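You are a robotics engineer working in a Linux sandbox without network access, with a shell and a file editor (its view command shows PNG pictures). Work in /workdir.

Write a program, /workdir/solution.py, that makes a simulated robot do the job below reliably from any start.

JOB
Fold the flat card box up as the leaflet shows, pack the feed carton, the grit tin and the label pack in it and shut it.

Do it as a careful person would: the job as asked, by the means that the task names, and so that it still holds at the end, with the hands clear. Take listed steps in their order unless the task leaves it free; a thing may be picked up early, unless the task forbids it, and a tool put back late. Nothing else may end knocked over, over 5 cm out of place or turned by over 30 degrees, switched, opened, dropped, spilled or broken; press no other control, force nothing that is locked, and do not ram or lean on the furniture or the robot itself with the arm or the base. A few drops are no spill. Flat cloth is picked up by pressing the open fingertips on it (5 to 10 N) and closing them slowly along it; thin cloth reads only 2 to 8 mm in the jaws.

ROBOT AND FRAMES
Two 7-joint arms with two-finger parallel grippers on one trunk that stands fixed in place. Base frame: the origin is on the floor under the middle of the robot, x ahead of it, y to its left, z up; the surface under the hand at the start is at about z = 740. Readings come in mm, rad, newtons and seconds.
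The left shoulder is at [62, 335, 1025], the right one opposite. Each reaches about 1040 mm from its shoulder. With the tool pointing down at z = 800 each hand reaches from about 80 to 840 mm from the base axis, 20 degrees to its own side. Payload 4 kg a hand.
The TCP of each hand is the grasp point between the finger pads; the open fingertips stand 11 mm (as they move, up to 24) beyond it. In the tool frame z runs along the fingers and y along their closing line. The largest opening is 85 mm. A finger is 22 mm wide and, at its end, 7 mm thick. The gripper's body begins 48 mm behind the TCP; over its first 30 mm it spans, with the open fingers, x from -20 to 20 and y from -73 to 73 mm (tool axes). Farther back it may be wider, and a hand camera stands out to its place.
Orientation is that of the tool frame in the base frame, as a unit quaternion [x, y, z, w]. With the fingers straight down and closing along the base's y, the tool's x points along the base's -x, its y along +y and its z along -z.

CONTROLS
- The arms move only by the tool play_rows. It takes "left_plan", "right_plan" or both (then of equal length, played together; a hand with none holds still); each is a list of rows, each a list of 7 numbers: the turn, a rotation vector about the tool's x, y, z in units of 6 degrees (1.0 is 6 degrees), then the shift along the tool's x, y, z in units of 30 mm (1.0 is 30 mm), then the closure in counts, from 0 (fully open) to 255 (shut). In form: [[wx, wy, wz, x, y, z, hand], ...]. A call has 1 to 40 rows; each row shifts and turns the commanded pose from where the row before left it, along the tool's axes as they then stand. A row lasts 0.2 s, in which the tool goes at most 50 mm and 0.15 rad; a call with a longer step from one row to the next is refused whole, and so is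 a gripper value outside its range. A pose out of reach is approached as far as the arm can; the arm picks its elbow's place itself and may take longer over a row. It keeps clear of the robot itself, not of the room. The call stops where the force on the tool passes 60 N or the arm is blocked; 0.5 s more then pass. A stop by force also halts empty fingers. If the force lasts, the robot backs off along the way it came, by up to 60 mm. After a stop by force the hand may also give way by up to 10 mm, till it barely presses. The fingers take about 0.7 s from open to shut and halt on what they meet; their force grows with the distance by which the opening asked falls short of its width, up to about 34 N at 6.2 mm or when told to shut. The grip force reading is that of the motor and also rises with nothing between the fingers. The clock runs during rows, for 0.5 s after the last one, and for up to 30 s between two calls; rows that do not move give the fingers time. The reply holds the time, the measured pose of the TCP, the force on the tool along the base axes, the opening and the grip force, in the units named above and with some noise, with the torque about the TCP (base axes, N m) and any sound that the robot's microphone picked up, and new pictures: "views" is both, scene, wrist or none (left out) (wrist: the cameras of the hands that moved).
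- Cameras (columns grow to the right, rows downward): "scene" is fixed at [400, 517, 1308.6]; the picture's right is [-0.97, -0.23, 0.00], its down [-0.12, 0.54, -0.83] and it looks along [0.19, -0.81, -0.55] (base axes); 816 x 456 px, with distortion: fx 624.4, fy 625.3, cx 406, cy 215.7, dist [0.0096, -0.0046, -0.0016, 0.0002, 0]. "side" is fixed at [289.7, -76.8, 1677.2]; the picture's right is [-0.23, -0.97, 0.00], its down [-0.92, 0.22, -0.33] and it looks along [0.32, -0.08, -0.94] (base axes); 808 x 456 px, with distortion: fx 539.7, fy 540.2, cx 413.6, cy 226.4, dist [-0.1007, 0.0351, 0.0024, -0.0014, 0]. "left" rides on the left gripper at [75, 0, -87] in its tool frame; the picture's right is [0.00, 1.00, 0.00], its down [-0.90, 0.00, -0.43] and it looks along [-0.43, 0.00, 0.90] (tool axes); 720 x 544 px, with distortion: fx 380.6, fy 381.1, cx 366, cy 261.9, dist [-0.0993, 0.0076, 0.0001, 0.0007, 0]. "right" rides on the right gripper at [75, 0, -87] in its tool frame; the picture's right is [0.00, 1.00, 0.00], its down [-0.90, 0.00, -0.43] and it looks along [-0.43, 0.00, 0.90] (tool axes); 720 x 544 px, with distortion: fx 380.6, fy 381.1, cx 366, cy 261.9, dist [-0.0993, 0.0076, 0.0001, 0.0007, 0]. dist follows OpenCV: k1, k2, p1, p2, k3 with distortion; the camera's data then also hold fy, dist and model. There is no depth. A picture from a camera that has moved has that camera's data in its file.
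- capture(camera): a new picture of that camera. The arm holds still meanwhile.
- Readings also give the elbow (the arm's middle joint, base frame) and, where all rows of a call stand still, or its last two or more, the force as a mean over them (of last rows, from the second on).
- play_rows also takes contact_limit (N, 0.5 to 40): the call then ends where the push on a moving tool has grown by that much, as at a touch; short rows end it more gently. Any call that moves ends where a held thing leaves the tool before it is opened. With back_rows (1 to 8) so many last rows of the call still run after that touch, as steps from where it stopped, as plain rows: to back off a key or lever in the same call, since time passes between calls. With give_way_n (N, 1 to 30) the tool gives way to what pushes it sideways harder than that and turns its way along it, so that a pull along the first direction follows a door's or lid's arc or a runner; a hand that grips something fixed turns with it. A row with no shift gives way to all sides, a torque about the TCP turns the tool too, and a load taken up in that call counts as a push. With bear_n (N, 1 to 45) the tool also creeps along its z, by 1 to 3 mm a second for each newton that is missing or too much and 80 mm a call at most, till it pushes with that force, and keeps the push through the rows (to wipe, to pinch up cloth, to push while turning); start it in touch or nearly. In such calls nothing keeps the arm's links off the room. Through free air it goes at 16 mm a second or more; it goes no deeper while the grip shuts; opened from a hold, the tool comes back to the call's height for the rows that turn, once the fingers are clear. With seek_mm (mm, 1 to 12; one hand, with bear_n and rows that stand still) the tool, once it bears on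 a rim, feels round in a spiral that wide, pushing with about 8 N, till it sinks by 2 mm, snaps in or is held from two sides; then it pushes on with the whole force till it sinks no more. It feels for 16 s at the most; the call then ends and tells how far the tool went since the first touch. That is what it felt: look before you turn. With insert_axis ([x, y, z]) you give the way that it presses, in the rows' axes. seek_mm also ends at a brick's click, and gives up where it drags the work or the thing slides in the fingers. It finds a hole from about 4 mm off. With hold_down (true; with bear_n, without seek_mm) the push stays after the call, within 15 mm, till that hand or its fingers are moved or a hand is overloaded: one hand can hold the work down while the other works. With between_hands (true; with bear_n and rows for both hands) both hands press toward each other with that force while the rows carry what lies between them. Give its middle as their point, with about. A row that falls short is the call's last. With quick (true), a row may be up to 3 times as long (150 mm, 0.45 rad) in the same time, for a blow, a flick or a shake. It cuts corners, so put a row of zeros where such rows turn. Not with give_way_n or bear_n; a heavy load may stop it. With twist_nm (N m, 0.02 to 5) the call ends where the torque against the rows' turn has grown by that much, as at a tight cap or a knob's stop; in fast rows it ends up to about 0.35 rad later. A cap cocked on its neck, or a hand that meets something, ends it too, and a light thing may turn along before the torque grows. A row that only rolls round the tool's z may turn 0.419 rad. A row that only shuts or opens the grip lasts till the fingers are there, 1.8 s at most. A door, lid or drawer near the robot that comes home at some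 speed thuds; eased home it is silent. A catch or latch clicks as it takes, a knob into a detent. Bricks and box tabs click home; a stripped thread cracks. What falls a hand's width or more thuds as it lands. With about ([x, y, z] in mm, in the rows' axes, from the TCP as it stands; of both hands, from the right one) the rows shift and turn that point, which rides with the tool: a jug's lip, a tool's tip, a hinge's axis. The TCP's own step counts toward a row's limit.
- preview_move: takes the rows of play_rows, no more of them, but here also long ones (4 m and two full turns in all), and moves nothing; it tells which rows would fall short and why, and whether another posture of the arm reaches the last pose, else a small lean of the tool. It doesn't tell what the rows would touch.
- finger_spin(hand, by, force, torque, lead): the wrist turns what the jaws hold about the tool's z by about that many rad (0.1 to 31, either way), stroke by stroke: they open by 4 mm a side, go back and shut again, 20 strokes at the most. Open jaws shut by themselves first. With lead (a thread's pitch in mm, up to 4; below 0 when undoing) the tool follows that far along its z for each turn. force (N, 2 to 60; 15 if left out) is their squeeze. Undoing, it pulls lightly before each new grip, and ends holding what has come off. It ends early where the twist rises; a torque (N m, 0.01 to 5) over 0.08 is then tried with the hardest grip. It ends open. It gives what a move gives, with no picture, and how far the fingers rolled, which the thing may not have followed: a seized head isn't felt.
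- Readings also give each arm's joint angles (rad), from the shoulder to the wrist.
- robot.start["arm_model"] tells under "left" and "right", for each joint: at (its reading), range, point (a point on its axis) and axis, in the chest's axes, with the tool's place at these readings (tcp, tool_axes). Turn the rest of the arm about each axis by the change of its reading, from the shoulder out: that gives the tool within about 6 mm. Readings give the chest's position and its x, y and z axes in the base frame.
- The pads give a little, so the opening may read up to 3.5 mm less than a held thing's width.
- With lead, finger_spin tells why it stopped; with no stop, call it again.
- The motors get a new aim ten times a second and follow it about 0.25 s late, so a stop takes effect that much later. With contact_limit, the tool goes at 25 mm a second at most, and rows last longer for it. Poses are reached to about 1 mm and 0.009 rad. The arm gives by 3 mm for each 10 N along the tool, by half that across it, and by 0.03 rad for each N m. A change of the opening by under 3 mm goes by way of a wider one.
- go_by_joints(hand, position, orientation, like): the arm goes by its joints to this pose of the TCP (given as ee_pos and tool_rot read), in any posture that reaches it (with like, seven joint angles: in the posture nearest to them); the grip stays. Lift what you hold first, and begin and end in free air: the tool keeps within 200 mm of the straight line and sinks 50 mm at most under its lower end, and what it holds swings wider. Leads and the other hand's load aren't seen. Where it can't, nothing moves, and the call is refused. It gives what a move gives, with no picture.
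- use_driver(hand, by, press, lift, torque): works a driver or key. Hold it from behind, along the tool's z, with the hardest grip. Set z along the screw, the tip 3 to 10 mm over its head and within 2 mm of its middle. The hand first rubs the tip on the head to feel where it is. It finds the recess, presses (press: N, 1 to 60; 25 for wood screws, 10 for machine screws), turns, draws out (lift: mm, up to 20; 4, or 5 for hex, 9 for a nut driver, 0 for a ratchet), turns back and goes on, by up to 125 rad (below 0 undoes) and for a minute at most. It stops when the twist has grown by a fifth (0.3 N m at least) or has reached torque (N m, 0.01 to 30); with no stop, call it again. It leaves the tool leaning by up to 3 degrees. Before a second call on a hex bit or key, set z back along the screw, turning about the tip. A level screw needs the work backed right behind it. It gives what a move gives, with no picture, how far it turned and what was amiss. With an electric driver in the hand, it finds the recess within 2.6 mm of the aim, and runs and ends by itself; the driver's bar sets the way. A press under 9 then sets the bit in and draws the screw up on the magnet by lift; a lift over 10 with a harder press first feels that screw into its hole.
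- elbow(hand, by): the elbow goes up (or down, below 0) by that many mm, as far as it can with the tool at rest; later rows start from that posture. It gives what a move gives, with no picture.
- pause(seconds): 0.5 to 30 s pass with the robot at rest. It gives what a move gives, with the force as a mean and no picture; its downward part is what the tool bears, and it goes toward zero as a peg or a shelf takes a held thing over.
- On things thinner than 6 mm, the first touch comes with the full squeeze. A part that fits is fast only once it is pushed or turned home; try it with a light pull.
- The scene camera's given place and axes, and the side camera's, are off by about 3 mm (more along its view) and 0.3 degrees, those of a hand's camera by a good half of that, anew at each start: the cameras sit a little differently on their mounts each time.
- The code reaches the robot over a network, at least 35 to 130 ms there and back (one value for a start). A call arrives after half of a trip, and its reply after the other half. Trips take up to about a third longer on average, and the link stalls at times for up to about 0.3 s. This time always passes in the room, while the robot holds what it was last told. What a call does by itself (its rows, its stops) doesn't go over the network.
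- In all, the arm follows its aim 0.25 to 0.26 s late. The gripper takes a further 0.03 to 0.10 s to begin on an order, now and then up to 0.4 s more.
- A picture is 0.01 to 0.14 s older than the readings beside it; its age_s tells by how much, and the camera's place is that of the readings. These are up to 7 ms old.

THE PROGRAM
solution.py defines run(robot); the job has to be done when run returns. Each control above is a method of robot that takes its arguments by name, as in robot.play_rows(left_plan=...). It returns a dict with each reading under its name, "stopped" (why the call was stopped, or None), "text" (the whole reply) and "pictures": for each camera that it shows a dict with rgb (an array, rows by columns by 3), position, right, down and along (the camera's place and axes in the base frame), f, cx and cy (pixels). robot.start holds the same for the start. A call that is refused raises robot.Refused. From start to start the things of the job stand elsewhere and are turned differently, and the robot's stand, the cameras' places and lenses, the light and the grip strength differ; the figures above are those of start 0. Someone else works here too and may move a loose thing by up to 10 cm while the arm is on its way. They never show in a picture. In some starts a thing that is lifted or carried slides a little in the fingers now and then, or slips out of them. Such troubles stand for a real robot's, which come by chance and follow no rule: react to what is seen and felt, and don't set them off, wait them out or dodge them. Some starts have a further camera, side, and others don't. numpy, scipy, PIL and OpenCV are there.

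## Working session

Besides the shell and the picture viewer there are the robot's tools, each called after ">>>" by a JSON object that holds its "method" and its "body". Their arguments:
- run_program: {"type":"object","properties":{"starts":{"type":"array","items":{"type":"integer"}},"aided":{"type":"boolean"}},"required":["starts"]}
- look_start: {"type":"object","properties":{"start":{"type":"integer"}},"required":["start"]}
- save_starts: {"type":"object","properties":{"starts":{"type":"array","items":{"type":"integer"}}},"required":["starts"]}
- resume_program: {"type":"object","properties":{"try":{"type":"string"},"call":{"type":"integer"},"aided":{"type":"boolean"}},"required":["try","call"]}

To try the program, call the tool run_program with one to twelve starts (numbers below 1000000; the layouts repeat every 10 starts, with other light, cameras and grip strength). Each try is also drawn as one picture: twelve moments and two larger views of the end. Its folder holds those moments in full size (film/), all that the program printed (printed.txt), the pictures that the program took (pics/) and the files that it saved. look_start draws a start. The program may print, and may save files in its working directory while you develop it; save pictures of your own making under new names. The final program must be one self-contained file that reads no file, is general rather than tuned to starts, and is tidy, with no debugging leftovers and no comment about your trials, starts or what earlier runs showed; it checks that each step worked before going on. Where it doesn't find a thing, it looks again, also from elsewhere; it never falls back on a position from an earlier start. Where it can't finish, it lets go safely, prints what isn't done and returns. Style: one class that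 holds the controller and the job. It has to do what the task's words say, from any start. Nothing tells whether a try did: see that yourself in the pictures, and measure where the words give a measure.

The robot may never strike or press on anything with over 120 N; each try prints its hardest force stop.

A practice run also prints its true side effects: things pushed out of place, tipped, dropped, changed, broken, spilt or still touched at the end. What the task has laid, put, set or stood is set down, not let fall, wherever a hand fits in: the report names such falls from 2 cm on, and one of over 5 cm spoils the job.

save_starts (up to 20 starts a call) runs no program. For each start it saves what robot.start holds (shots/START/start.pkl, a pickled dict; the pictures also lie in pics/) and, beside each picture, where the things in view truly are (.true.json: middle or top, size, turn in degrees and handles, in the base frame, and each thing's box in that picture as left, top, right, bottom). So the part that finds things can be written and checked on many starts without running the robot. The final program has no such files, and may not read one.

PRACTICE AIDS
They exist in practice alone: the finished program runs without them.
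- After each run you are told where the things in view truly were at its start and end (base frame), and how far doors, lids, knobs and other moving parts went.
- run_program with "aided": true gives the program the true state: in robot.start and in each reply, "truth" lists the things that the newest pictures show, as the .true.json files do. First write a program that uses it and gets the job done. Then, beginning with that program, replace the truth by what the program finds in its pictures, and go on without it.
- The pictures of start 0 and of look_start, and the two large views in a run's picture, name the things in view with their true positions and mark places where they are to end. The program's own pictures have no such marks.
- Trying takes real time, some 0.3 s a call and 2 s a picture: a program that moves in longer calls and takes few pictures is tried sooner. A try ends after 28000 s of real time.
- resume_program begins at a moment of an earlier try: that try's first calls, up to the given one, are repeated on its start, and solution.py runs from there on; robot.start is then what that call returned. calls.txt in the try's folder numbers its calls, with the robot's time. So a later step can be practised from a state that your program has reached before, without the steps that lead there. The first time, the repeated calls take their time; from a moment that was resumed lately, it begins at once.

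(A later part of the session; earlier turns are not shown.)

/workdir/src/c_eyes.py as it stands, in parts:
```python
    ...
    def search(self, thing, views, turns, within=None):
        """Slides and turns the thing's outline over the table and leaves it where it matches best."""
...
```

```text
truly, at the end (base frame, mm): flat card box middle [532.0, -74.0, 741.0], turned -6.0 degrees; feed carton middle [499.0, -98.0, 752.0], turned -6.0 degrees; flat card box inside top [532.0, -73.0, 743.0], turned -6.0 degrees; grit tin middle [572.0, -98.0, 752.0], turned -105.0 degrees; label pack middle [535.0, -44.0, 752.0], turned -6.0 degrees; flat card box wall top middle [525.0, -143.0, 791.0], turned to 78.1 degrees (shut 90.0, open 0.0); flat card box left front ear middle [472.0, -137.0, 766.0], turned to 89.6 degrees (shut 90.0, open 0.0); flat card box front wall middle [524.0, -146.0, 766.0], turned to 89.5 degrees (shut 90.0, open 0.0); flat card box inner wall middle [525.0, -139.0, 768.0], turned to 100.9 degrees (shut 90.0, open 0.0); flat card box lid flap middle [525.0, -134.0, 770.0], turned to 86.9 degrees (shut 90.0, open 0.0); flat card box right front ear middle [577.0, -148.0, 766.0], turned to 89.6 degrees (shut 90.0, open 0.0); flat card box left lid wing middle [456.0, -62.0, 772.0], turned to 92.4 degrees (shut 90.0, open 0.0); flat card box lid middle [532.0, -67.0, 790.0], turned to 92.8 degrees (shut 90.0, open 0.0); flat card box left side middle [450.0, -66.0, 766.0], turned to 89.3 degrees (shut 90.0, open 0.0); flat card box left back ear middle [485.0, -1.0, 766.0], turned to 89.9 degrees (shut 90.0, open 0.0); flat card box back wall middle [539.0, -2.0, 766.0], turned to 87.5 degrees (shut 90.0, open 0.0)
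truly, parts that move: flat card box inner wall turns from 90 (shut) to 0 (open) degrees: 0 at the start, 0 to 145.1 on the way, 100.9 at the end; flat card box wall top turns from 90 (shut) to 0 (open) degrees: -0 at the start, -0 to 80.3 on the way, 78.1 at the end; flat card box front wall turns from 90 (shut) to 0 (open) degrees: -0 at the start, -0.2 to 90.5 on the way, 89.5 at the end; flat card box left lid wing turns from 90 (shut) to 0 (open) degrees: 0 at the start, 0 to 161.4 on the way, 92.4 at the end; flat card box right front ear turns from 90 (shut) to 0 (open) degrees: -0 at the start, -11 to 148.5 on the way, 89.6 at the end; flat card box lid flap turns from 90 (shut) to 0 (open) degrees: 0 at the start, -5.2 to 119.9 on the way, 86.9 at the end; flat card box lid turns from 90 (shut) to 0 (open) degrees: -0 at the start, -0.3 to 92.8 on the way, 92.8 at the end; flat card box left front ear turns from 90 (shut) to 0 (open) degrees: -0 at the start, -14.7 to 150.1 on the way, 89.6 at the end
Setback in packing the grit tin: stopped in row 6 (left hand): the held thing left the tool; the commanded pose is now the measured one
The box is folded, packed and shut.

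start 116: the program ran to its end; ended at 824 s after 365 calls; force stops 0; side effects: none; picture: runs/067_start116/film.png
truly, at the start (base frame, mm): flat card box middle [601.0, 90.0, 741.0], turned 172.0 degrees; feed carton middle [792.0, 202.0, 749.0], turned -114.0 degrees; flat card box inside top [601.0, 88.0, 743.0], turned 172.0 degrees; grit tin middle [811.0, -68.0, 749.0], turned -93.0 degrees; label pack middle [732.0, -230.0, 749.0], turned -55.0 degrees; flat card box lid flap middle [561.0, -181.0, 741.0], turned to 0.0 degrees (shut 90.0, open 0.0); flat card box right lid wing middle [479.0, -85.0, 741.0], turned to 0.0 degrees (shut 90.0, open 0.0); flat card box lid middle [574.0, -95.0, 741.0], turned to 0.0 degrees (shut 90.0, open 0.0); flat card box left lid wing middle [668.0, -112.0, 741.0], turned to 0.0 degrees (shut 90.0, open 0.0); flat card box right front ear middle [511.0, 202.0, 741.0], turned to -0.0 degrees (shut 90.0, open 0.0); flat card box right side middle [496.0, 105.0, 741.0], turned to -0.0 degrees (shut 90.0, open 0.0); flat card box right back ear middle [483.0, 11.0, 741.0], turned to 0.0 degrees (shut 90.0, open 0.0); flat card box back wall middle [587.0, -5.0, 741.0], turned to -0.0 degrees (shut 90.0, open 0.0); flat card box front wall middle [615.0, 185.0, 741.0], turned to -0.0 degrees (shut 90.0, open 0.0); flat card box left back ear middle [692.0, -20.0, 741.0], turned to 0.0 degrees (shut 90.0, open 0.0); flat card box wall top middle [619.0, 213.0, 741.0], turned to -0.0 degrees (shut 90.0, open 0.0)
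truly, at the end (base frame, mm): flat card box middle [544.0, 51.0, 741.0], turned -171.0 degrees; feed carton middle [513.0, 73.0, 752.0], turned -172.0 degrees; flat card box inside top [545.0, 49.0, 743.0], turned -171.0 degrees; grit tin middle [586.0, 77.0, 752.0], turned -97.0 degrees; label pack middle [549.0, 23.0, 752.0], turned 8.0 degrees; flat card box wall top middle [534.0, 119.0, 791.0], turned to 78.2 degrees (shut 90.0, open 0.0); flat card box right front ear middle [482.0, 111.0, 766.0], turned to 89.6 degrees (shut 90.0, open 0.0); flat card box front wall middle [534.0, 122.0, 766.0], turned to 89.5 degrees (shut 90.0, open 0.0); flat card box lid flap middle [535.0, 111.0, 771.0], turned to 87.3 degrees (shut 90.0, open 0.0); flat card box inner wall middle [535.0, 115.0, 768.0], turned to 100.8 degrees (shut 90.0, open 0.0); flat card box left front ear middle [586.0, 127.0, 766.0], turned to 89.6 degrees (shut 90.0, open 0.0); flat card box right lid wing middle [470.0, 36.0, 772.0], turned to 93.0 degrees (shut 90.0, open 0.0); flat card box lid middle [545.0, 44.0, 791.0], turned to 92.4 degrees (shut 90.0, open 0.0); flat card box right side middle [463.0, 39.0, 766.0], turned to 89.2 degrees (shut 90.0, open 0.0); flat card box right back ear middle [501.0, -25.0, 766.0], turned to 89.7 degrees (shut 90.0, open 0.0); flat card box back wall middle [555.0, -21.0, 766.0], turned to 87.4 degrees (shut 90.0, open 0.0)
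truly, parts that move: flat card box lid flap turns from 90 (shut) to 0 (open) degrees: 0 at the start, -5.4 to 116.7 on the way, 87.3 at the end; flat card box right lid wing turns from 90 (shut) to 0 (open) degrees: 0 at the start, 0 to 162 on the way, 93 at the end; flat card box lid turns from 90 (shut) to 0 (open) degrees: 0 at the start, -0.3 to 92.4 on the way, 92.4 at the end; flat card box left lid wing turns from 90 (shut) to 0 (open) degrees: 0 at the start, 0 to 163.4 on the way, 93.6 at the end; flat card box right front ear turns from 90 (shut) to 0 (open) degrees: -0 at the start, -20.9 to 151 on the way, 89.6 at the end; flat card box right side turns from 90 (shut) to 0 (open) degrees: -0 at the start, -0 to 143.5 on the way, 89.2 at the end; flat card box right back ear turns from 90 (shut) to 0 (open) degrees: 0 at the start, -20.8 to 172 on the way, 89.7 at the end; flat card box back wall turns from 90 (shut) to 0 (open) degrees: -0 at the start, -0.8 to 90.6 on the way, 87.4 at the end
Setback in folding the near front ear: it catches on the wall
Setback in folding the near front ear: it catches on the wall
The box is folded, packed and shut.

start 117: the program ran to its end; ended at 758 s after 350 calls; force stops 0; side effects: none; picture: runs/067_start117/film.png
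truly, at the start (base frame, mm): flat card box middle [576.0, -68.0, 741.0], turned 175.0 degrees; feed carton middle [691.0, 177.0, 749.0], turned 178.0 degrees; flat card box inside top [575.0, -70.0, 743.0], turned 175.0 degrees; grit tin middle [774.0, -88.0, 749.0], turned -1.0 degrees; label pack middle [791.0, 111.0, 749.0], turned 71.0 degrees; flat card box right lid wing middle [463.0, -249.0, 741.0], turned to 0.0 degrees (shut 90.0, open 0.0); flat card box lid middle [558.0, -254.0, 741.0], turned to 0.0 degrees (shut 90.0, open 0.0); flat card box right back ear middle [461.0, -153.0, 741.0], turned to 0.0 degrees (shut 90.0, open 0.0); flat card box lid flap middle [550.0, -340.0, 741.0], turned to 0.0 degrees (shut 90.0, open 0.0); flat card box back wall middle [567.0, -164.0, 741.0], turned to -0.0 degrees (shut 90.0, open 0.0); flat card box inner wall middle [590.0, 83.0, 741.0], turned to 0.0 degrees (shut 90.0, open 0.0); flat card box wall top middle [587.0, 56.0, 741.0], turned to -0.0 degrees (shut 90.0, open 0.0); flat card box right front ear middle [479.0, 39.0, 741.0], turned to -0.0 degrees (shut 90.0, open 0.0); flat card box left lid wing middle [653.0, -266.0, 741.0], turned to 0.0 degrees (shut 90.0, open 0.0); flat card box front wall middle [584.0, 28.0, 741.0], turned to -0.0 degrees (shut 90.0, open 0.0); flat card box right side middle [470.0, -58.0, 741.0], turned to -0.0 degrees (shut 90.0, open 0.0)
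truly, at the end (base frame, mm): flat card box middle [543.0, -78.0, 741.0], turned -168.0 degrees; feed carton middle [512.0, -59.0, 752.0], turned -168.0 degrees; flat card box inside top [543.0, -79.0, 743.0], turned -168.0 degrees; grit tin middle [579.0, -48.0, 752.0], turned 0.0 degrees; label pack middle [548.0, -108.0, 752.0], turned 12.0 degrees; flat card box wall top middle [529.0, -11.0, 791.0], turned to 78.0 degrees (shut 90.0, open 0.0); flat card box right front ear middle [478.0, -22.0, 766.0], turned to 89.6 degrees (shut 90.0, open 0.0); flat card box front wall middle [528.0, -7.0, 766.0], turned to 89.6 degrees (shut 90.0, open 0.0); flat card box lid flap middle [531.0, -19.0, 771.0], turned to 87.1 degrees (shut 90.0, open 0.0); flat card box inner wall middle [530.0, -14.0, 768.0], turned to 101.0 degrees (shut 90.0, open 0.0); flat card box left front ear middle [580.0, 0.0, 766.0], turned to 89.6 degrees (shut 90.0, open 0.0); flat card box right lid wing middle [470.0, -97.0, 772.0], turned to 93.5 degrees (shut 90.0, open 0.0); flat card box lid middle [545.0, -85.0, 790.0], turned to 92.5 degrees (shut 90.0, open 0.0); flat card box right side middle [463.0, -95.0, 766.0], turned to 89.3 degrees (shut 90.0, open 0.0); flat card box right back ear middle [504.0, -156.0, 766.0], turned to 89.4 degrees (shut 90.0, open 0.0); flat card box back wall middle [558.0, -149.0, 766.0], turned to 87.4 degrees (shut 90.0, open 0.0)
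truly, parts that move: flat card box right lid wing turns from 90 (shut) to 0 (open) degrees: 0 at the start, 0 to 163.1 on the way, 93.5 at the end; flat card box lid turns from 90 (shut) to 0 (open) degrees: 0 at the start, -0.5 to 92.5 on the way, 92.5 at the end; flat card box right back ear turns from 90 (shut) to 0 (open) degrees: 0 at the start, -19.1 to 172 on the way, 89.4 at the end; flat card box lid flap turns from 90 (shut) to 0 (open) degrees: 0 at the start, -4.9 to 117 on the way, 87.1 at the end; flat card box back wall turns from 90 (shut) to 0 (open) degrees: -0 at the start, -1 to 90.6 on the way, 87.4 at the end; flat card box inner wall turns from 90 (shut) to 0 (open) degrees: 0 at the start, 0 to 144.8 on the way, 101 at the end; flat card box wall top turns from 90 (shut) to 0 (open) degrees: -0 at the start, -0 to 80.1 on the way, 78 at the end; flat card box right front ear turns from 90 (shut) to 0 (open) degrees: -0 at the start, -19.2 to 148.8 on the way, 89.6 at the end
The box is folded, packed and shut.

start 118: the program ran to its end; ended at 769 s after 344 calls; force stops 0; side effects: none; picture: runs/067_start118/film.png
truly, at the start (base frame, mm): flat card box middle [543.0, -9.0, 741.0], turned 179.0 degrees; feed carton middle [729.0, 120.0, 749.0], turned 158.0 degrees; flat card box inside top [543.0, -11.0, 743.0], turned 179.0 degrees; grit tin middle [748.0, 40.0, 749.0], turned 23.0 degrees; label pack middle [741.0, -59.0, 749.0], turned 75.0 degrees; flat card box right lid wing middle [444.0, -198.0, 741.0], turned to 0.0 degrees (shut 90.0, open 0.0); flat card box lid middle [540.0, -196.0, 741.0], turned to 0.0 degrees (shut 90.0, open 0.0); flat card box lid flap middle [539.0, -283.0, 741.0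], turned to 0.0 degrees (shut 90.0, open 0.0); flat card box back wall middle [541.0, -105.0, 741.0], turned to -0.0 degrees (shut 90.0, open 0.0); flat card box right back ear middle [435.0, -103.0, 741.0], turned to 0.0 degrees (shut 90.0, open 0.0); flat card box left lid wing middle [635.0, -201.0, 741.0], turned to 0.0 degrees (shut 90.0, open 0.0); flat card box left back ear middle [647.0, -106.0, 741.0], turned to 0.0 degrees (shut 90.0, open 0.0); flat card box inner wall middle [545.0, 143.0, 741.0], turned to 0.0 degrees (shut 90.0, open 0.0); flat card box right side middle [437.0, -7.0, 741.0], turned to -0.0 degrees (shut 90.0, open 0.0); flat card box wall top middle [545.0, 115.0, 741.0], turned to -0.0 degrees (shut 90.0, open 0.0); flat card box right front ear middle [438.0, 90.0, 741.0], turned to -0.0 degrees (shut 90.0, open 0.0)
truly, at the end (base frame, mm): flat card box middle [538.0, -37.0, 741.0], turned -161.0 degrees; feed carton middle [504.0, -21.0, 752.0], turned -161.0 degrees; flat card box inside top [539.0, -38.0, 743.0], turned -161.0 degrees; grit tin middle [574.0, -3.0, 752.0], turned 28.0 degrees; label pack middle [547.0, -64.0, 752.0], turned 19.0 degrees; flat card box wall top middle [516.0, 28.0, 791.0], turned to 78.7 degrees (shut 90.0, open 0.0); flat card box right front ear middle [466.0, 11.0, 766.0], turned to 89.6 degrees (shut 90.0, open 0.0); flat card box front wall middle [515.0, 31.0, 766.0], turned to 89.5 degrees (shut 90.0, open 0.0); flat card box inner wall middle [517.0, 25.0, 768.0], turned to 100.3 degrees (shut 90.0, open 0.0); flat card box lid flap middle [519.0, 20.0, 770.0], turned to 86.8 degrees (shut 90.0, open 0.0); flat card box left front ear middle [566.0, 45.0, 766.0], turned to 89.6 degrees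 (shut 90.0, open 0.0); flat card box right lid wing middle [468.0, -65.0, 772.0], turned to 93.8 degrees (shut 90.0, open 0.0); flat card box lid middle [541.0, -43.0, 790.0], turned to 92.9 degrees (shut 90.0, open 0.0); flat card box right side middle [461.0, -63.0, 766.0], turned to 89.3 degrees (shut 90.0, open 0.0); flat card box right back ear middle [509.0, -119.0, 766.0], turned to 89.4 degrees (shut 90.0, open 0.0); flat card box back wall middle [562.0, -105.0, 766.0], turned to 87.4 degrees (shut 90.0, open 0.0)
truly, parts that move: flat card box right lid wing turns from 90 (shut) to 0 (open) degrees: 0 at the start, 0 to 163.6 on the way, 93.8 at the end; flat card box lid turns from 90 (shut) to 0 (open) degrees: 0 at the start, -0.3 to 92.9 on the way, 92.9 at the end; flat card box lid flap turns from 90 (shut) to 0 (open) degrees: 0 at the start, -5.2 to 118.5 on the way, 86.8 at the end; flat card box back wall turns from 90 (shut) to 0 (open) degrees: -0 at the start, -0.9 to 90.6 on the way, 87.4 at the end; flat card box right back ear turns from 90 (shut) to 0 (open) degrees: 0 at the start, -17 to 171.4 on the way, 89.4 at the end; flat card box left lid wing turns from 90 (shut) to 0 (open) degrees: 0 at the start, 0 to 162.9 on the way, 92.8 at the end; flat card box left back ear turns from 90 (shut) to 0 (open) degrees: 0 at the start, -13.8 to 172 on the way, 89.4 at the end; flat card box inner wall turns from 90 (shut) to 0 (open) degrees: 0 at the start, 0 to 145.3 on the way, 100.3 at the end
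Setback in folding the far side: something lies in the way
The box is folded, packed and shut.

start 119: the program ran to its end; ended at 716 s after 318 calls; force stops 0; side effects: none; picture: runs/067_start119/film.png
truly, at the start (base frame, mm): flat card box middle [470.0, 14.0, 741.0], turned -179.0 degrees; feed carton middle [697.0, 65.0, 749.0], turned 150.0 degrees; flat card box inside top [470.0, 12.0, 743.0], turned -179.0 degrees; grit tin middle [661.0, -39.0, 749.0], turned -87.0 degrees; label pack middle [702.0, -180.0, 749.0], turned -69.0 degrees; flat card box inner wall middle [466.0, 165.0, 741.0], turned to 0.0 degrees (shut 90.0, open 0.0); flat card box wall top middle [467.0, 138.0, 741.0], turned to -0.0 degrees (shut 90.0, open 0.0); flat card box left front ear middle [573.0, 114.0, 741.0], turned to -0.0 degrees (shut 90.0, open 0.0); flat card box front wall middle [467.0, 110.0, 741.0], turned to -0.0 degrees (shut 90.0, open 0.0); flat card box left side middle [576.0, 16.0, 741.0], turned to -0.0 degrees (shut 90.0, open 0.0); flat card box right front ear middle [361.0, 109.0, 741.0], turned to -0.0 degrees (shut 90.0, open 0.0); red tray middle [490.0, 365.0, 760.0], turned -90.0 degrees; flat card box lid flap middle [476.0, -260.0, 741.0], turned to 0.0 degrees (shut 90.0, open 0.0); flat card box right side middle [363.0, 11.0, 741.0], turned to -0.0 degrees (shut 90.0, open 0.0); flat card box lid middle [474.0, -173.0, 741.0], turned to 0.0 degrees (shut 90.0, open 0.0); flat card box left lid wing middle [570.0, -174.0, 741.0], turned to 0.0 degrees (shut 90.0, open 0.0)
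truly, at the end (base frame, mm): flat card box middle [537.0, -20.0, 741.0], turned 169.0 degrees; feed carton middle [516.0, 12.0, 752.0], turned 169.0 degrees; flat card box inside top [537.0, -22.0, 743.0], turned 169.0 degrees; grit tin middle [582.0, -9.0, 752.0], turned -83.0 degrees; label pack middle [532.0, -49.0, 752.0], turned -11.0 degrees; flat card box wall top middle [550.0, 47.0, 791.0], turned to 78.8 degrees (shut 90.0, open 0.0); flat card box right front ear middle [499.0, 57.0, 766.0], turned to 89.6 degrees (shut 90.0, open 0.0); flat card box front wall middle [551.0, 50.0, 766.0], turned to 89.5 degrees (shut 90.0, open 0.0); flat card box inner wall middle [550.0, 43.0, 768.0], turned to 100.3 degrees (shut 90.0, open 0.0); flat card box lid flap middle [549.0, 39.0, 770.0], turned to 87.3 degrees (shut 90.0, open 0.0); flat card box left front ear middle [602.0, 37.0, 766.0], turned to 89.6 degrees (shut 90.0, open 0.0); flat card box right lid wing middle [462.0, -10.0, 772.0], turned to 94.4 degrees (shut 90.0, open 0.0); flat card box lid middle [536.0, -27.0, 790.0], turned to 92.4 degrees (shut 90.0, open 0.0); flat card box right side middle [457.0, -5.0, 766.0], turned to 89.2 degrees (shut 90.0, open 0.0); flat card box right back ear middle [471.0, -77.0, 766.0], turned to 89.4 degrees (shut 90.0, open 0.0); flat card box back wall middle [523.0, -92.0, 766.0], turned to 87.8 degrees (shut 90.0, open 0.0)
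truly, parts that move: flat card box inner wall turns from 90 (shut) to 0 (open) degrees: 0 at the start, 0 to 146.5 on the way, 100.3 at the end; flat card box wall top turns from 90 (shut) to 0 (open) degrees: -0 at the start, -0 to 80.9 on the way, 78.8 at the end; flat card box left front ear turns from 90 (shut) to 0 (open) degrees: -0 at the start, -10.3 to 149.4 on the way, 89.6 at the end; flat card box front wall turns from 90 (shut) to 0 (open) degrees: -0 at the start, -0.2 to 90.5 on the way, 89.5 at the end; flat card box left side turns from 90 (shut) to 0 (open) degrees: -0 at the start, -0 to 139.5 on the way, 89.2 at the end; flat card box right front ear turns from 90 (shut) to 0 (open) degrees: -0 at the start, -20 to 149.2 on the way, 89.6 at the end; flat card box lid flap turns from 90 (shut) to 0 (open) degrees: 0 at the start, -5 to 116.7 on the way, 87.3 at the end; flat card box right side turns from 90 (shut) to 0 (open) degrees: -0 at the start, -0 to 143.2 on the way, 89.2 at the end
The box is folded, packed and shut.
```

```bash
cd /workdir; ls runs/067_start116 runs/067_start116/film; cat dev/sheet.py | head -40; for s in 115 116 118; do echo == $s; cat runs/067_start$s/printed.txt | head; done
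```

```text
runs/067_start116:
calls.txt
film
film.png
pics
printed.txt
solution.py

runs/067_start116/film:
00_0s.png
01_36s.png
02_62s.png
03_115s.png
04_151s.png
05_204s.png
06_255s.png
07_319s.png
08_399s.png
09_551s.png
10_683s.png
11_824s.png
import sys,glob,cv2,numpy as np
# sheet.py out cols scale run:call[:x,y,w,h] ...
def picmap(run):
    calls=[int(l.split()[0]) for l in open(f'runs/{run}/calls.txt') if l.strip().endswith('capture')]
    fs=[f for f in sorted(glob.glob(f'runs/{run}/pics/*.png')) if '/000_' not in f]
    return dict(zip(calls,fs))
out,cols,sc=sys.argv[1],int(sys.argv[2]),float(sys.argv[3]); ims=[]
for a in sys.argv[4:]:
    a=a.split(':'); m=picmap(a[0]); c=min(m,key=lambda k:abs(k-int(a[1]))); im=cv2.imread(m[c])
    if len(a)>2: x,y,w,h=map(int,a[2].split(',')); im=im[y:y+h,x:x+w]
    im=cv2.resize(im,(int(720*sc),int(544*sc)),interpolation=cv2.INTER_AREA); cv2.putText(im,f"{a[0][4:]} {c} {m[c].split('/')[-1][:-4]}",(4,14),0,0.45,(0,0,255),1); ims.append(im)
while len(ims)%cols: ims.append(ims[0]*0)
cv2.imwrite(out,np.vstack([np.hstack(ims[i:i+cols]) for i in range(0,len(ims),cols)]))
== 115
Setback in packing the grit tin: stopped in row 6 (left hand): the held thing left the tool; the commanded pose is now the measured one
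The box is folded, packed and shut.
== 116
Setback in folding the near front ear: it catches on the wall
Setback in folding the near front ear: it catches on the wall
The box is folded, packed and shut.
== 118
Setback in folding the far side: something lies in the way
The box is folded, packed and shut.
```

View /workdir/runs/067_start116/film.png

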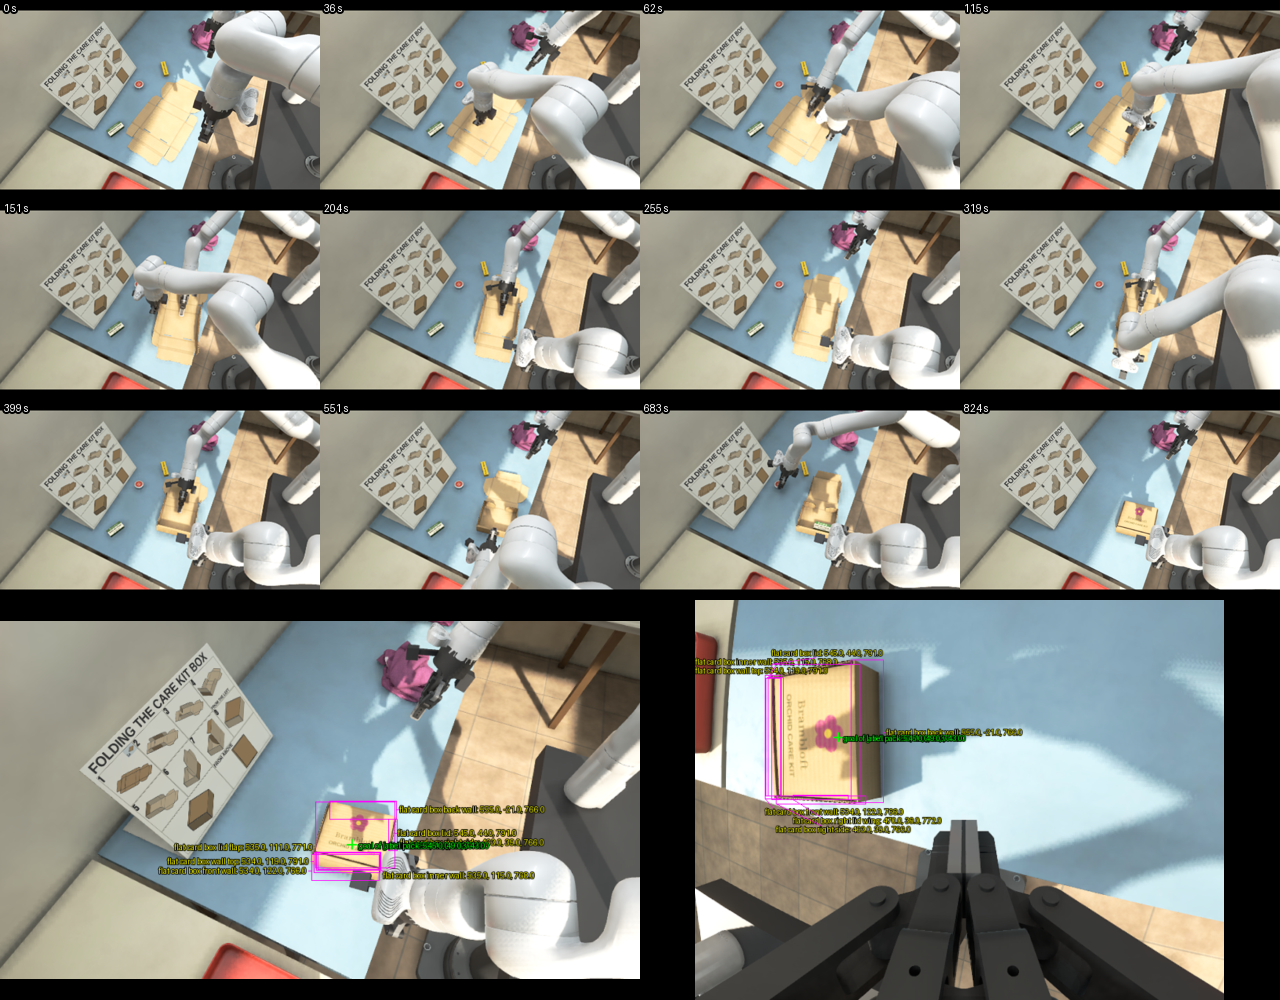

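```bash
cd /workdir; head -5 runs/067_start116/calls.txt; sed -n 85,150p runs/067_start116/calls.txt | cut -c1-220; ls runs/067_start116/pics | head -60 | tr '\n' ' '
```

```text
1 11.2 s go_by_joints
2 13.0 s play_rows
3 24.0 s go_by_joints
4 26.0 s play_rows
5 26.1 s capture
85 223.8 s play_rows
86 225.0 s play_rows
87 226.4 s play_rows
88 227.3 s play_rows
89 228.8 s play_rows
90 228.9 s capture
91 232.5 s play_rows
92 233.8 s play_rows
93 237.7 s play_rows
94 239.9 s play_rows
95 241.7 s play_rows
96 244.6 s play_rows
97 246.4 s play_rows
98 249.6 s play_rows
99 252.7 s play_rows
100 252.8 s capture
101 255.4 s play_rows
102 257.9 s play_rows
103 258.0 s capture
104 261.5 s play_rows
105 261.7 s capture
106 264.9 s play_rows
107 266.3 s play_rows
108 267.8 s play_rows
109 268.6 s play_rows
110 270.0 s play_rows
111 270.1 s capture
112 273.8 s play_rows
113 275.0 s play_rows
114 278.8 s play_rows
115 282.1 s play_rows
116 285.9 s play_rows
117 289.7 s play_rows
118 289.8 s capture
119 290.5 s capture
120 294.7 s play_rows
121 296.1 s play_rows
122 299.9 s play_rows
123 303.1 s play_rows
124 307.0 s play_rows
125 310.1 s play_rows
126 310.3 s capture
127 311.0 s capture
128 316.0 s play_rows
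129 317.3 s play_rows
130 318.3 s play_rows
131 319.2 s play_rows
132 320.6 s play_rows
133 325.0 s play_rows
134 326.5 s play_rows
135 328.3 s play_rows
136 332.6 s play_rows
137 337.2 s play_rows
138 342.1 s play_rows
139 342.2 s capture
140 343.0 s capture
141 348.0 s play_rows
142 349.2 s play_rows
143 350.6 s play_rows
144 351.4 s play_rows
145 352.3 s play_rows
146 353.8 s play_rows
147 358.3 s play_rows
148 359.9 s play_rows
149 364.6 s play_rows
150 364.7 s capture
000_left.json 000_left.png 000_right.json 000_right.png 000_scene.json 000_scene.png 000_side.json 000_side.png 007_left.json 007_left.png 008_right.json 008_right.png 012_left.json 012_left.png 020_left.json 020_left.png 021_right.json 021_right.png 022_right.json 022_right.png 029_left.json 029_left.png 048_left.json 048_left.png 052_left.json 052_left.png 062_left.json 062_left.png 063_right.json 063_right.png 070_left.json 070_left.png 088_left.json 088_left.png 089_left.json 089_left.png 101_left.json 101_left.png 105_right.json 105_right.png 107_right.json 107_right.png 114_left.json 114_left.png 125_left.json 125_left.png 129_right.json 129_right.png 131_right.json 131_right.png 138_left.json 138_left.png 146_left.json 146_left.png 147_left.json 147_left.png 155_left.json 155_left.png 156_left.json 156_left.png 
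```

```bash
cd /workdir; sed -n 40,100p runs/067_start118/calls.txt | cut -c1-220
```

```text
40 111.3 s play_rows
41 112.5 s play_rows
42 113.3 s play_rows
43 114.8 s play_rows
44 115.8 s play_rows
45 115.9 s capture
46 120.7 s play_rows
47 122.0 s play_rows
48 123.8 s play_rows
49 129.3 s play_rows
50 131.2 s play_rows
51 134.2 s play_rows
52 136.2 s play_rows
53 136.3 s capture
54 138.5 s play_rows
55 141.3 s play_rows
56 141.4 s capture
57 145.3 s play_rows
58 146.5 s capture
59 151.1 s play_rows
60 152.3 s play_rows
61 153.9 s play_rows
62 155.7 s play_rows
63 157.3 s play_rows
64 161.9 s play_rows
65 162.0 s capture
66 164.6 s play_rows
67 164.7 s capture
68 167.9 s play_rows
69 169.1 s play_rows
70 170.5 s play_rows
71 171.5 s play_rows
72 172.5 s play_rows
73 173.5 s play_rows
74 174.3 s play_rows
75 174.4 s capture
76 178.9 s play_rows
77 180.1 s play_rows
78 181.9 s play_rows
79 183.3 s play_rows
80 184.1 s play_rows
81 188.5 s play_rows
82 190.7 s play_rows
83 193.5 s play_rows
84 197.5 s play_rows
85 218.1 s pause
86 222.3 s play_rows
87 226.0 s play_rows
88 226.1 s capture
89 226.7 s capture
90 229.3 s play_rows
91 230.5 s play_rows
92 234.5 s play_rows
93 237.7 s play_rows
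94 241.5 s play_rows
95 244.5 s play_rows
96 244.6 s capture
97 245.4 s capture
98 248.6 s play_rows
99 249.8 s play_rows
100 253.6 s play_rows
```

```bash
cd /workdir; grep -n capture runs/067_start116/calls.txt | head -30 | tr '\n' ';'; python3 dev/sheet.py /tmp/a.png 3 0.75 067_start116:71 067_start116:90 067_start116:100 067_start116:111 067_start116:118 067_start116:126; sed -n 60,84p runs/067_start116/calls.txt | tr '\n' ';'
```

```text
5:5 26.1 s capture;6:6 26.4 s capture;9:9 32.8 s capture;15:15 43.1 s capture;16:16 43.3 s capture;17:17 44.7 s capture;23:23 52.5 s capture;36:36 101.8 s capture;39:39 108.4 s capture;47:47 126.8 s capture;48:48 127.1 s capture;54:54 134.9 s capture;68:68 187.7 s capture;69:69 188.8 s capture;79:79 211.7 s capture;82:82 216.8 s capture;84:84 220.6 s capture;90:90 228.9 s capture;100:100 252.8 s capture;103:103 258.0 s capture;105:105 261.7 s capture;111:111 270.1 s capture;118:118 289.8 s capture;119:119 290.5 s capture;126:126 310.3 s capture;127:127 311.0 s capture;139:139 342.2 s capture;140:140 343.0 s capture;150:150 364.7 s capture;168:168 399.1 s capture;60 146.1 s play_rows;61 150.7 s play_rows;62 152.8 s play_rows;63 154.9 s play_rows;64 158.9 s play_rows;65 179.6 s pause;66 183.8 s play_rows;67 187.5 s play_rows;68 187.7 s capture;69 188.8 s capture;70 192.6 s play_rows;71 193.8 s play_rows;72 197.4 s play_rows;73 199.4 s play_rows;74 201.3 s play_rows;75 204.2 s play_rows;76 206.0 s play_rows;77 209.2 s play_rows;78 211.6 s play_rows;79 211.7 s capture;80 214.1 s play_rows;81 216.6 s play_rows;82 216.8 s capture;83 220.4 s play_rows;84 220.6 s capture;
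```

View /tmp/a.png

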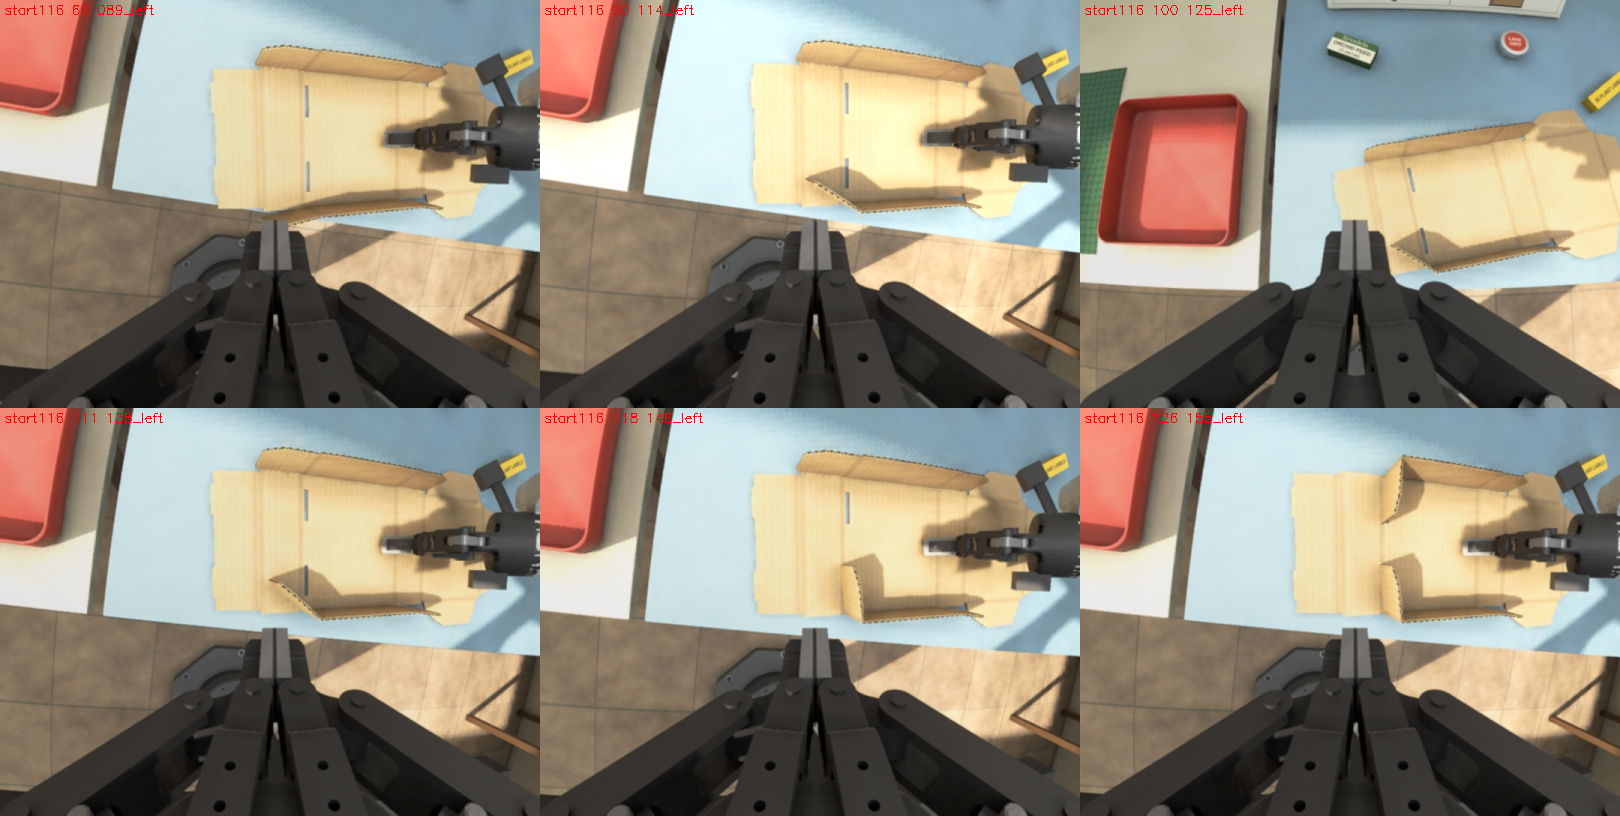

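```bash
cd /workdir; cat dev/harness.py; grep -l "catches on the wall" runs/*/printed.txt; grep -l "lies in the way" runs/*/printed.txt; sed -n 1,12p runs/065_start106/log.txt | cut -c1-300
```

```text
# ---------------------------------------------------------------- DEV HARNESS
import pickle, base64, zlib, time, traceback
np.set_printoptions(precision=1, suppress=True, linewidth=220)
class Spy:
    def __init__(s, r): s._r=r; s.start=r.start; s.Refused=r.Refused; s.n=0; s.truth={}; s.log=open('log.txt','w'); s.take(r.start); s.t=0
    def take(s, r):
        for t in r.get('truth') or []: s.truth[t['name']]=t
    def __getattr__(s, k):
        f=getattr(s._r,k)
        def g(**kw):
            s.n+=1; r=f(**kw); s.take(r); s.t=r.get('t',s.t)
            for l in r['text'].split('\n'):
                if l and not l.startswith(('stops so far','t:','left_','right_','chest','left joints','right joints')) and k!='capture': s.say('   !',l[:160])
            return r
        return g
    def say(s,*a): print(s.n,*a,file=s.log,flush=True)
PEEK=('drag_clear',)
class Dev(BoxPacker):
    def tname(s,p):
        p=p.replace('near','left' if s.mirror>0 else 'right').replace('far','right' if s.mirror>0 else 'left').replace('wing','lid wing')
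        return 'flat card box '+('lid flap' if p=='flap' else p)
    def report(s,tag):
        T=s.robot.truth; S=s.state; out=''
        if 'flat card box' in T:
            t=T['flat card box']; e=(s.frame()[0]-t['centre'])@s.frame()[1]
            out+=f" err {e[0]:.1f} {e[1]:.1f} yaw {(S['box','yaw']-t['yaw']+180)%360-180:.1f}"
        for p in PANELS:
            t=T.get(s.tname(p),{}).get('now')
            if S[p]>3 or (t or 0)>3: out+=f" {''.join(w[0] for w in p.split())}{'l' if p=='flap' else ''}={S[p]:.0f}"+(f"/{t:.0f}" if t is not None else '')
        s.robot.say(tag,np.array([S['box',k] for k in ('x','y','yaw')]),out)
    def fit(s,*a,**k):
        s.q=super().fit(*a,**k); return s.q
    def find_box(s,v,*c):
        r=super().find_box(v,*c); s.report(f"look {v['hand'][0]} {c} {r} q{s.q:.2f}"); return r
    def locate(s,thing,*a,**k):
        s.q=-1; r=super().locate(thing,*a,**k); S=s.state; t=s.robot.truth.get(thing)
        s.robot.say('locate',thing,r,f'q{s.q:.2f}',np.array([S[thing,k] for k in ('x','y','z','yaw','tilt','stance')]),t and (t['centre'],t['yaw'],t.get('tilt')),(s.frame(thing)[0]-s.frame()[0])@s.frame()[1]); return r
    def follow(s,hand,goals,*a,**k):
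        import sys
        f=sys._getframe(1)
        while f.f_code.co_name in ('move','follow','set_gap'): f=f.f_back
        try: return super().follow(hand,goals,*a,**k)
        finally:
            if goals:
                o=[h for h in HANDS if h!=hand][0]
                s.robot.say(f"  {f.f_code.co_name} {hand[0]} tip{s.here(hand).tip} d{(s.measured(hand)[0]-goals[-1][0])@s.frame()[1]} F{s.force(hand)} g{s.reading[hand+'_finger_gap']}"+(f" oF{s.force(o)}" if s.holder and s.holder[0]==o else ''))
                if f.f_code.co_name in PEEK and s.robot.truth: s.peek(f.f_code.co_name)
    def peek(s,who):
        old=s.robot.truth; s.robot.truth={}; s.robot.capture(camera='side' if 'side' in s.robot.start['pictures'] else 'scene'); T=s.robot.truth; s.robot.truth={**old,**T}; O,A=s.frame()
        out=''
        for p in (('front wall','wall top','inner wall') if who in('press_tabs','pinch_low') else ('back wall','lid','flap') if who in('raise_lid','lead_lid','release_flap','swing_lid_over','tuck_flap','work') else ()):
            out+=f" {p[0]}={T.get(s.tname(p),{}).get('now')}"
        for n in ['flat card box']+([] if out else list(ITEMS)):
            if n in T: out+=f" {n[:2]}{(np.array(T[n]['centre'])-O)@A} y{(T[n]['yaw']-s.state['box','yaw']+90)%180-90:.0f} t{T[n].get('tilt')}"
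        s.robot.say('        truth',out)
    def choose_grasp(s,thing):
        g=super().choose_grasp(thing); s.robot.say('grasp',g); return g
    def way_clear(s,*a):
        w=super().way_clear(*a); s.robot.say('way',w@s.frame()[1]); return w
    def seat(s,*a):
        o=super().seat(*a); s.robot.say('inhand',o@s.frame()[1]); return o
    def choose_place(s,stage,wide):
        p=super().choose_place(stage,wide)
        s.robot.say('place',stage,p); return p
    def attempt(s,name,method,*a):
        d={k:v for k,v in s.__dict__.items() if k not in('robot','reading')}
        open(f'state_{s.robot.n:04d}.txt','w').write(base64.b64encode(zlib.compress(pickle.dumps((name,d)))).decode())
        s.robot.say('=====',name,f'{s.robot.t:.0f}s')
        r=super().attempt(name,method,*a); s.report('end')
        if name.startswith('finding'): s.robot.say('cal',s.state['table'],[np.array([s.state[h,i]*(1 if i<3 else 10) for i in range(6)]) for h in HANDS]); cv2.imwrite('relief.png',np.dstack([s.ground*255,np.clip(s.heights(['box',*s.found],0)*3,0,255),s.relief]).astype(np.uint8))
        return r
    def retreat(s):
        s.robot.say('RETREAT',traceback.format_exc()[-200:].split('\n')[-2]); print('  at call',s.robot.n); super().retreat()
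    def steps(s):
        st=super().steps(); names=[x[0] for x in st]
        a=names.index(s.first) if getattr(s,'first',None) else 0
        b=[i for i,n in enumerate(names) if UNTIL and UNTIL in n]
        return st[a:b[0]+1 if b else None]
def run(robot):
    d=Dev(Spy(robot))
    if STATE:
        name,dd=pickle.loads(zlib.decompress(base64.b64decode(STATE))); dd['state']={**d.state,**dd['state']}; d.__dict__.update(dd); d.first=FIRST or name
    t=time.process_time()
    w=time.time(); d.run(); print('calls',d.robot.n,'t',d.robot.t,'cpu',round(time.process_time()-t),'wall',round(time.time()-w))
runs/055_start20/printed.txt
runs/067_start116/printed.txt
runs/067_start118/printed.txt
0 ===== finding the box and the things 0s
2   survey l tip[483.9 199.5 270.7] d[-0.  -0.5 -0.2] F[-0.1  0.6 -1.1] g0.0
4   survey r tip[ 484.4 -200.   271.4] d[0.5 0.1 0.5] F[ 0.2  0.2 -0.2] g0.2
6 locate feed carton True q1.00 [792.5 201.9   0.   65.4   0.    0. ] None [ 172.  -138.8    0. ]
6 locate grit tin True q1.00 [811.2 -68.3   0.   -0.    0.    0. ] None [229.7 125.8   0. ]
6 locate label pack True q1.00 [ 733.1 -230.2    0.   -54.3    0.     0. ] None [175.9 297.3   0. ]
7   travel l tip[ -68.3 -172.1  195.6] d[-0.3 -2.2  0.6] F[-0.2  1.5 -0.9] g0.0
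8   travel r tip[-66.9 249.5 194.9] d[ 1.1 -0.5 -0.1] F[ 0.4  0.1 -0.4] g0.2
9 look l () True q1.00 [601.6  89.4 171.7] 
10   travel l tip[ 0.  -0.8 30.6] d[-0.  -0.8  0.6] F[-0.2 -0.6 -0.3] g0.0
11    ! stopped in row 2 (left hand): the force on the tool changed by as much as was asked; the commanded pose now lies on the row's line, as far along as the tool got
11   calibrate l tip[-0.7 -0.5  3.2] d[-0.7 -0.5 28.2] F[-0.2 -0.6  0.5] g0.0
```

```bash
cd /workdir; grep -n -B12 -A8 "catches on the wall" runs/055_start20/log.txt | cut -c1-200 | head -60; python3 - <<'E'
import glob,re,numpy as np,collections
D=collections.defaultdict(list)
for f in sorted(glob.glob('runs/06[1-6]*/log.txt')+glob.glob('runs/05[6-9]*/log.txt')):
    name=None;L=[]
    for l in open(f):
        if '=====' in l: name=l.split('=====')[1].rsplit(' ',1)[0].strip();k=0
        if ' fold_ear ' in l:
            k+=1
            if k==2:
                F=np.array(re.search(r' F\[([^\]]*)\]',l).group(1).split(),float); D[name].append((np.linalg.norm(F),f.split('/')[1],F))
for n,v in D.items():
    a=np.array([x[0] for x in v]); print(n,len(a),np.percentile(a,[0,25,50,75,90,100]).round(1),[(x[1],x[2].tolist()) for x in sorted(v,key=lambda x:-x[0])[:4]])
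E
```

```text
72-67   overbend r tip[134.4  -9.   26.8] d[1.6 1.  0.1] F[-0.5 -1.2  0. ] g0.0 oF[-2.3 -0.5 35.4]
73-68   travel r tip[ -66.5 -170.6  194.2] d[ 1.5 -0.6 -0.8] F[-0.   0.2 -1.4] g0.0 oF[-2.3  0.4 34.1]
74-69 look r ('far side',) True q0.96 [ 508.1 -279.9  383.7]  err 0.6 -1.3 yaw -0.3 ns=84/85 fs=84/83
75-69 end [ 508.1 -279.9  383.7]  err 0.6 -1.3 yaw -0.3 ns=84/85 fs=84/83
76-69 ===== folding the near front ear 184s
77-69 place front ears None
78-70 look r () True q0.96 [ 508.  -280.   383.7]  err 0.5 -1.3 yaw -0.3 ns=84/85 fs=84/83
79-71   travel r tip[-121.3  -68.4   65.4] d[-0.3  0.1 -1.3] F[-0.3  0.1  0.2] g65.9 oF[-1.8 -0.1 34.7]
80-72   fold_ear r tip[-115.7  -66.9   12.4] d[-0.2  1.6 -1.6] F[0.4 0.6 0.3] g65.9 oF[-1.4 -0.6 34.8]
81-73    ! stopped in row 13 (right hand): the force on the tool changed by as much as was asked; the commanded pose now lies on the row's line, as far along as the tool g
82-73   fold_ear r tip[-73.4 -62.8  16.3] d[-0.9 -4.1 -1.8] F[ 0.2 -1.1 -0.2] g53.8 oF[-0.7  1.1  2.5]
83-74   fold_ear r tip[-117.6  -68.3   13.9] d[-2.1  0.1 -0.1] F[-0.3 -0.7  0.7] g66.0 oF[0.8 0.8 2.8]
84:74 RETREAT <run_path>.Setback: it catches on the wall
85-75   retreat r tip[-121.4  -69.    43.4] d[-0.7 -0.6 -0.3] F[-1.   0.2  0.3] g76.1
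86-76   travel r tip[ -69.4 -169.1  196.2] d[-1.5  0.8  1.2] F[ 0.6 -0.4 -0.1] g0.0
87-77   retreat l tip[ 1.3 68.  26.1] d[ 0.1 -0.3 -0.9] F[-0.6  0.1 -0.5] g0.0
88-78   travel l tip[-68.6 248.9 195.7] d[-0.6 -1.1  0.7] F[-0.4  0.6 -0.7] g0.0
89-79   travel l tip[169.7 449.8 270.1] d[-1.5  0.7 -0.9] F[ 0.3 -0.6  0.4] g0.0
90-81   travel l tip[-67.  249.6 194.1] d[ 1.  -0.4 -0.9] F[-0.3  0.3 -0.3] g0.0
91-82   travel r tip[  9.9  80.  271.3] d[-0.3 -2.9  0.4] F[0.7 0.3 0.2] g0.0
92-83 locate feed carton True q1.00 [644.3  51.9   0.  -32.2] ([643.0, 52.0, 749.0], 148.0, 0) [258.3 249.    0. ]
folding the near front ear 79 [0.3 0.9 1.1 1.4 1.7 2.7] [('065_start103', [-1.3, -2.3, -0.4]), ('057_start46', [-0.7, -0.4, 1.9]), ('061_start99', [-1.3, -1.6, -0.1]), ('058_start69', [-1.7, -1.0, 0.3])]
folding the far front ear 79 [0.2 0.8 1.3 1.6 1.8 2.7] [('066_start1008', [1.6, -1.6, -1.5]), ('059_start76', [1.4, -1.2, -1.1]), ('061_start95', [1.3, -1.3, -0.9]), ('065_start106', [1.6, -0.9, -0.7])]
folding the near back ear 79 [0.3 0.9 1.2 1.5 1.8 3.1] [('058_start65', [-2.3, 2.0, 0.4]), ('058_start62', [-0.4, 2.2, 0.6]), ('058_start63', [-0.4, 1.9, -1.1]), ('057_start46', [-1.3, 1.4, -1.1])]
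folding the far back ear 79 [0.1 1.  1.3 1.7 2.  2.6] [('056_start38', [0.5, 2.5, 0.3]), ('059_start79', [-0.9, 2.1, -0.2]), ('066_start1005', [-1.3, 1.7, -0.7]), ('057_start47', [-1.0, 1.9, -0.3])]
```

```bash
cd /workdir; python3 dev/sheet.py /tmp/a.png 3 0.75 067_start118:5 067_start118:45 067_start118:53 067_start118:58 067_start118:65 067_start118:75; grep capture runs/067_start118/calls.txt | head -20 | tr '\n' ';'
```

```text
5 25.7 s capture;6 25.9 s capture;9 32.2 s capture;15 43.5 s capture;16 43.8 s capture;17 45.3 s capture;22 52.2 s capture;36 101.7 s capture;39 107.7 s capture;45 115.9 s capture;53 136.3 s capture;56 141.4 s capture;58 146.5 s capture;65 162.0 s capture;67 164.7 s capture;75 174.4 s capture;88 226.1 s capture;89 226.7 s capture;96 244.6 s capture;97 245.4 s capture;
```

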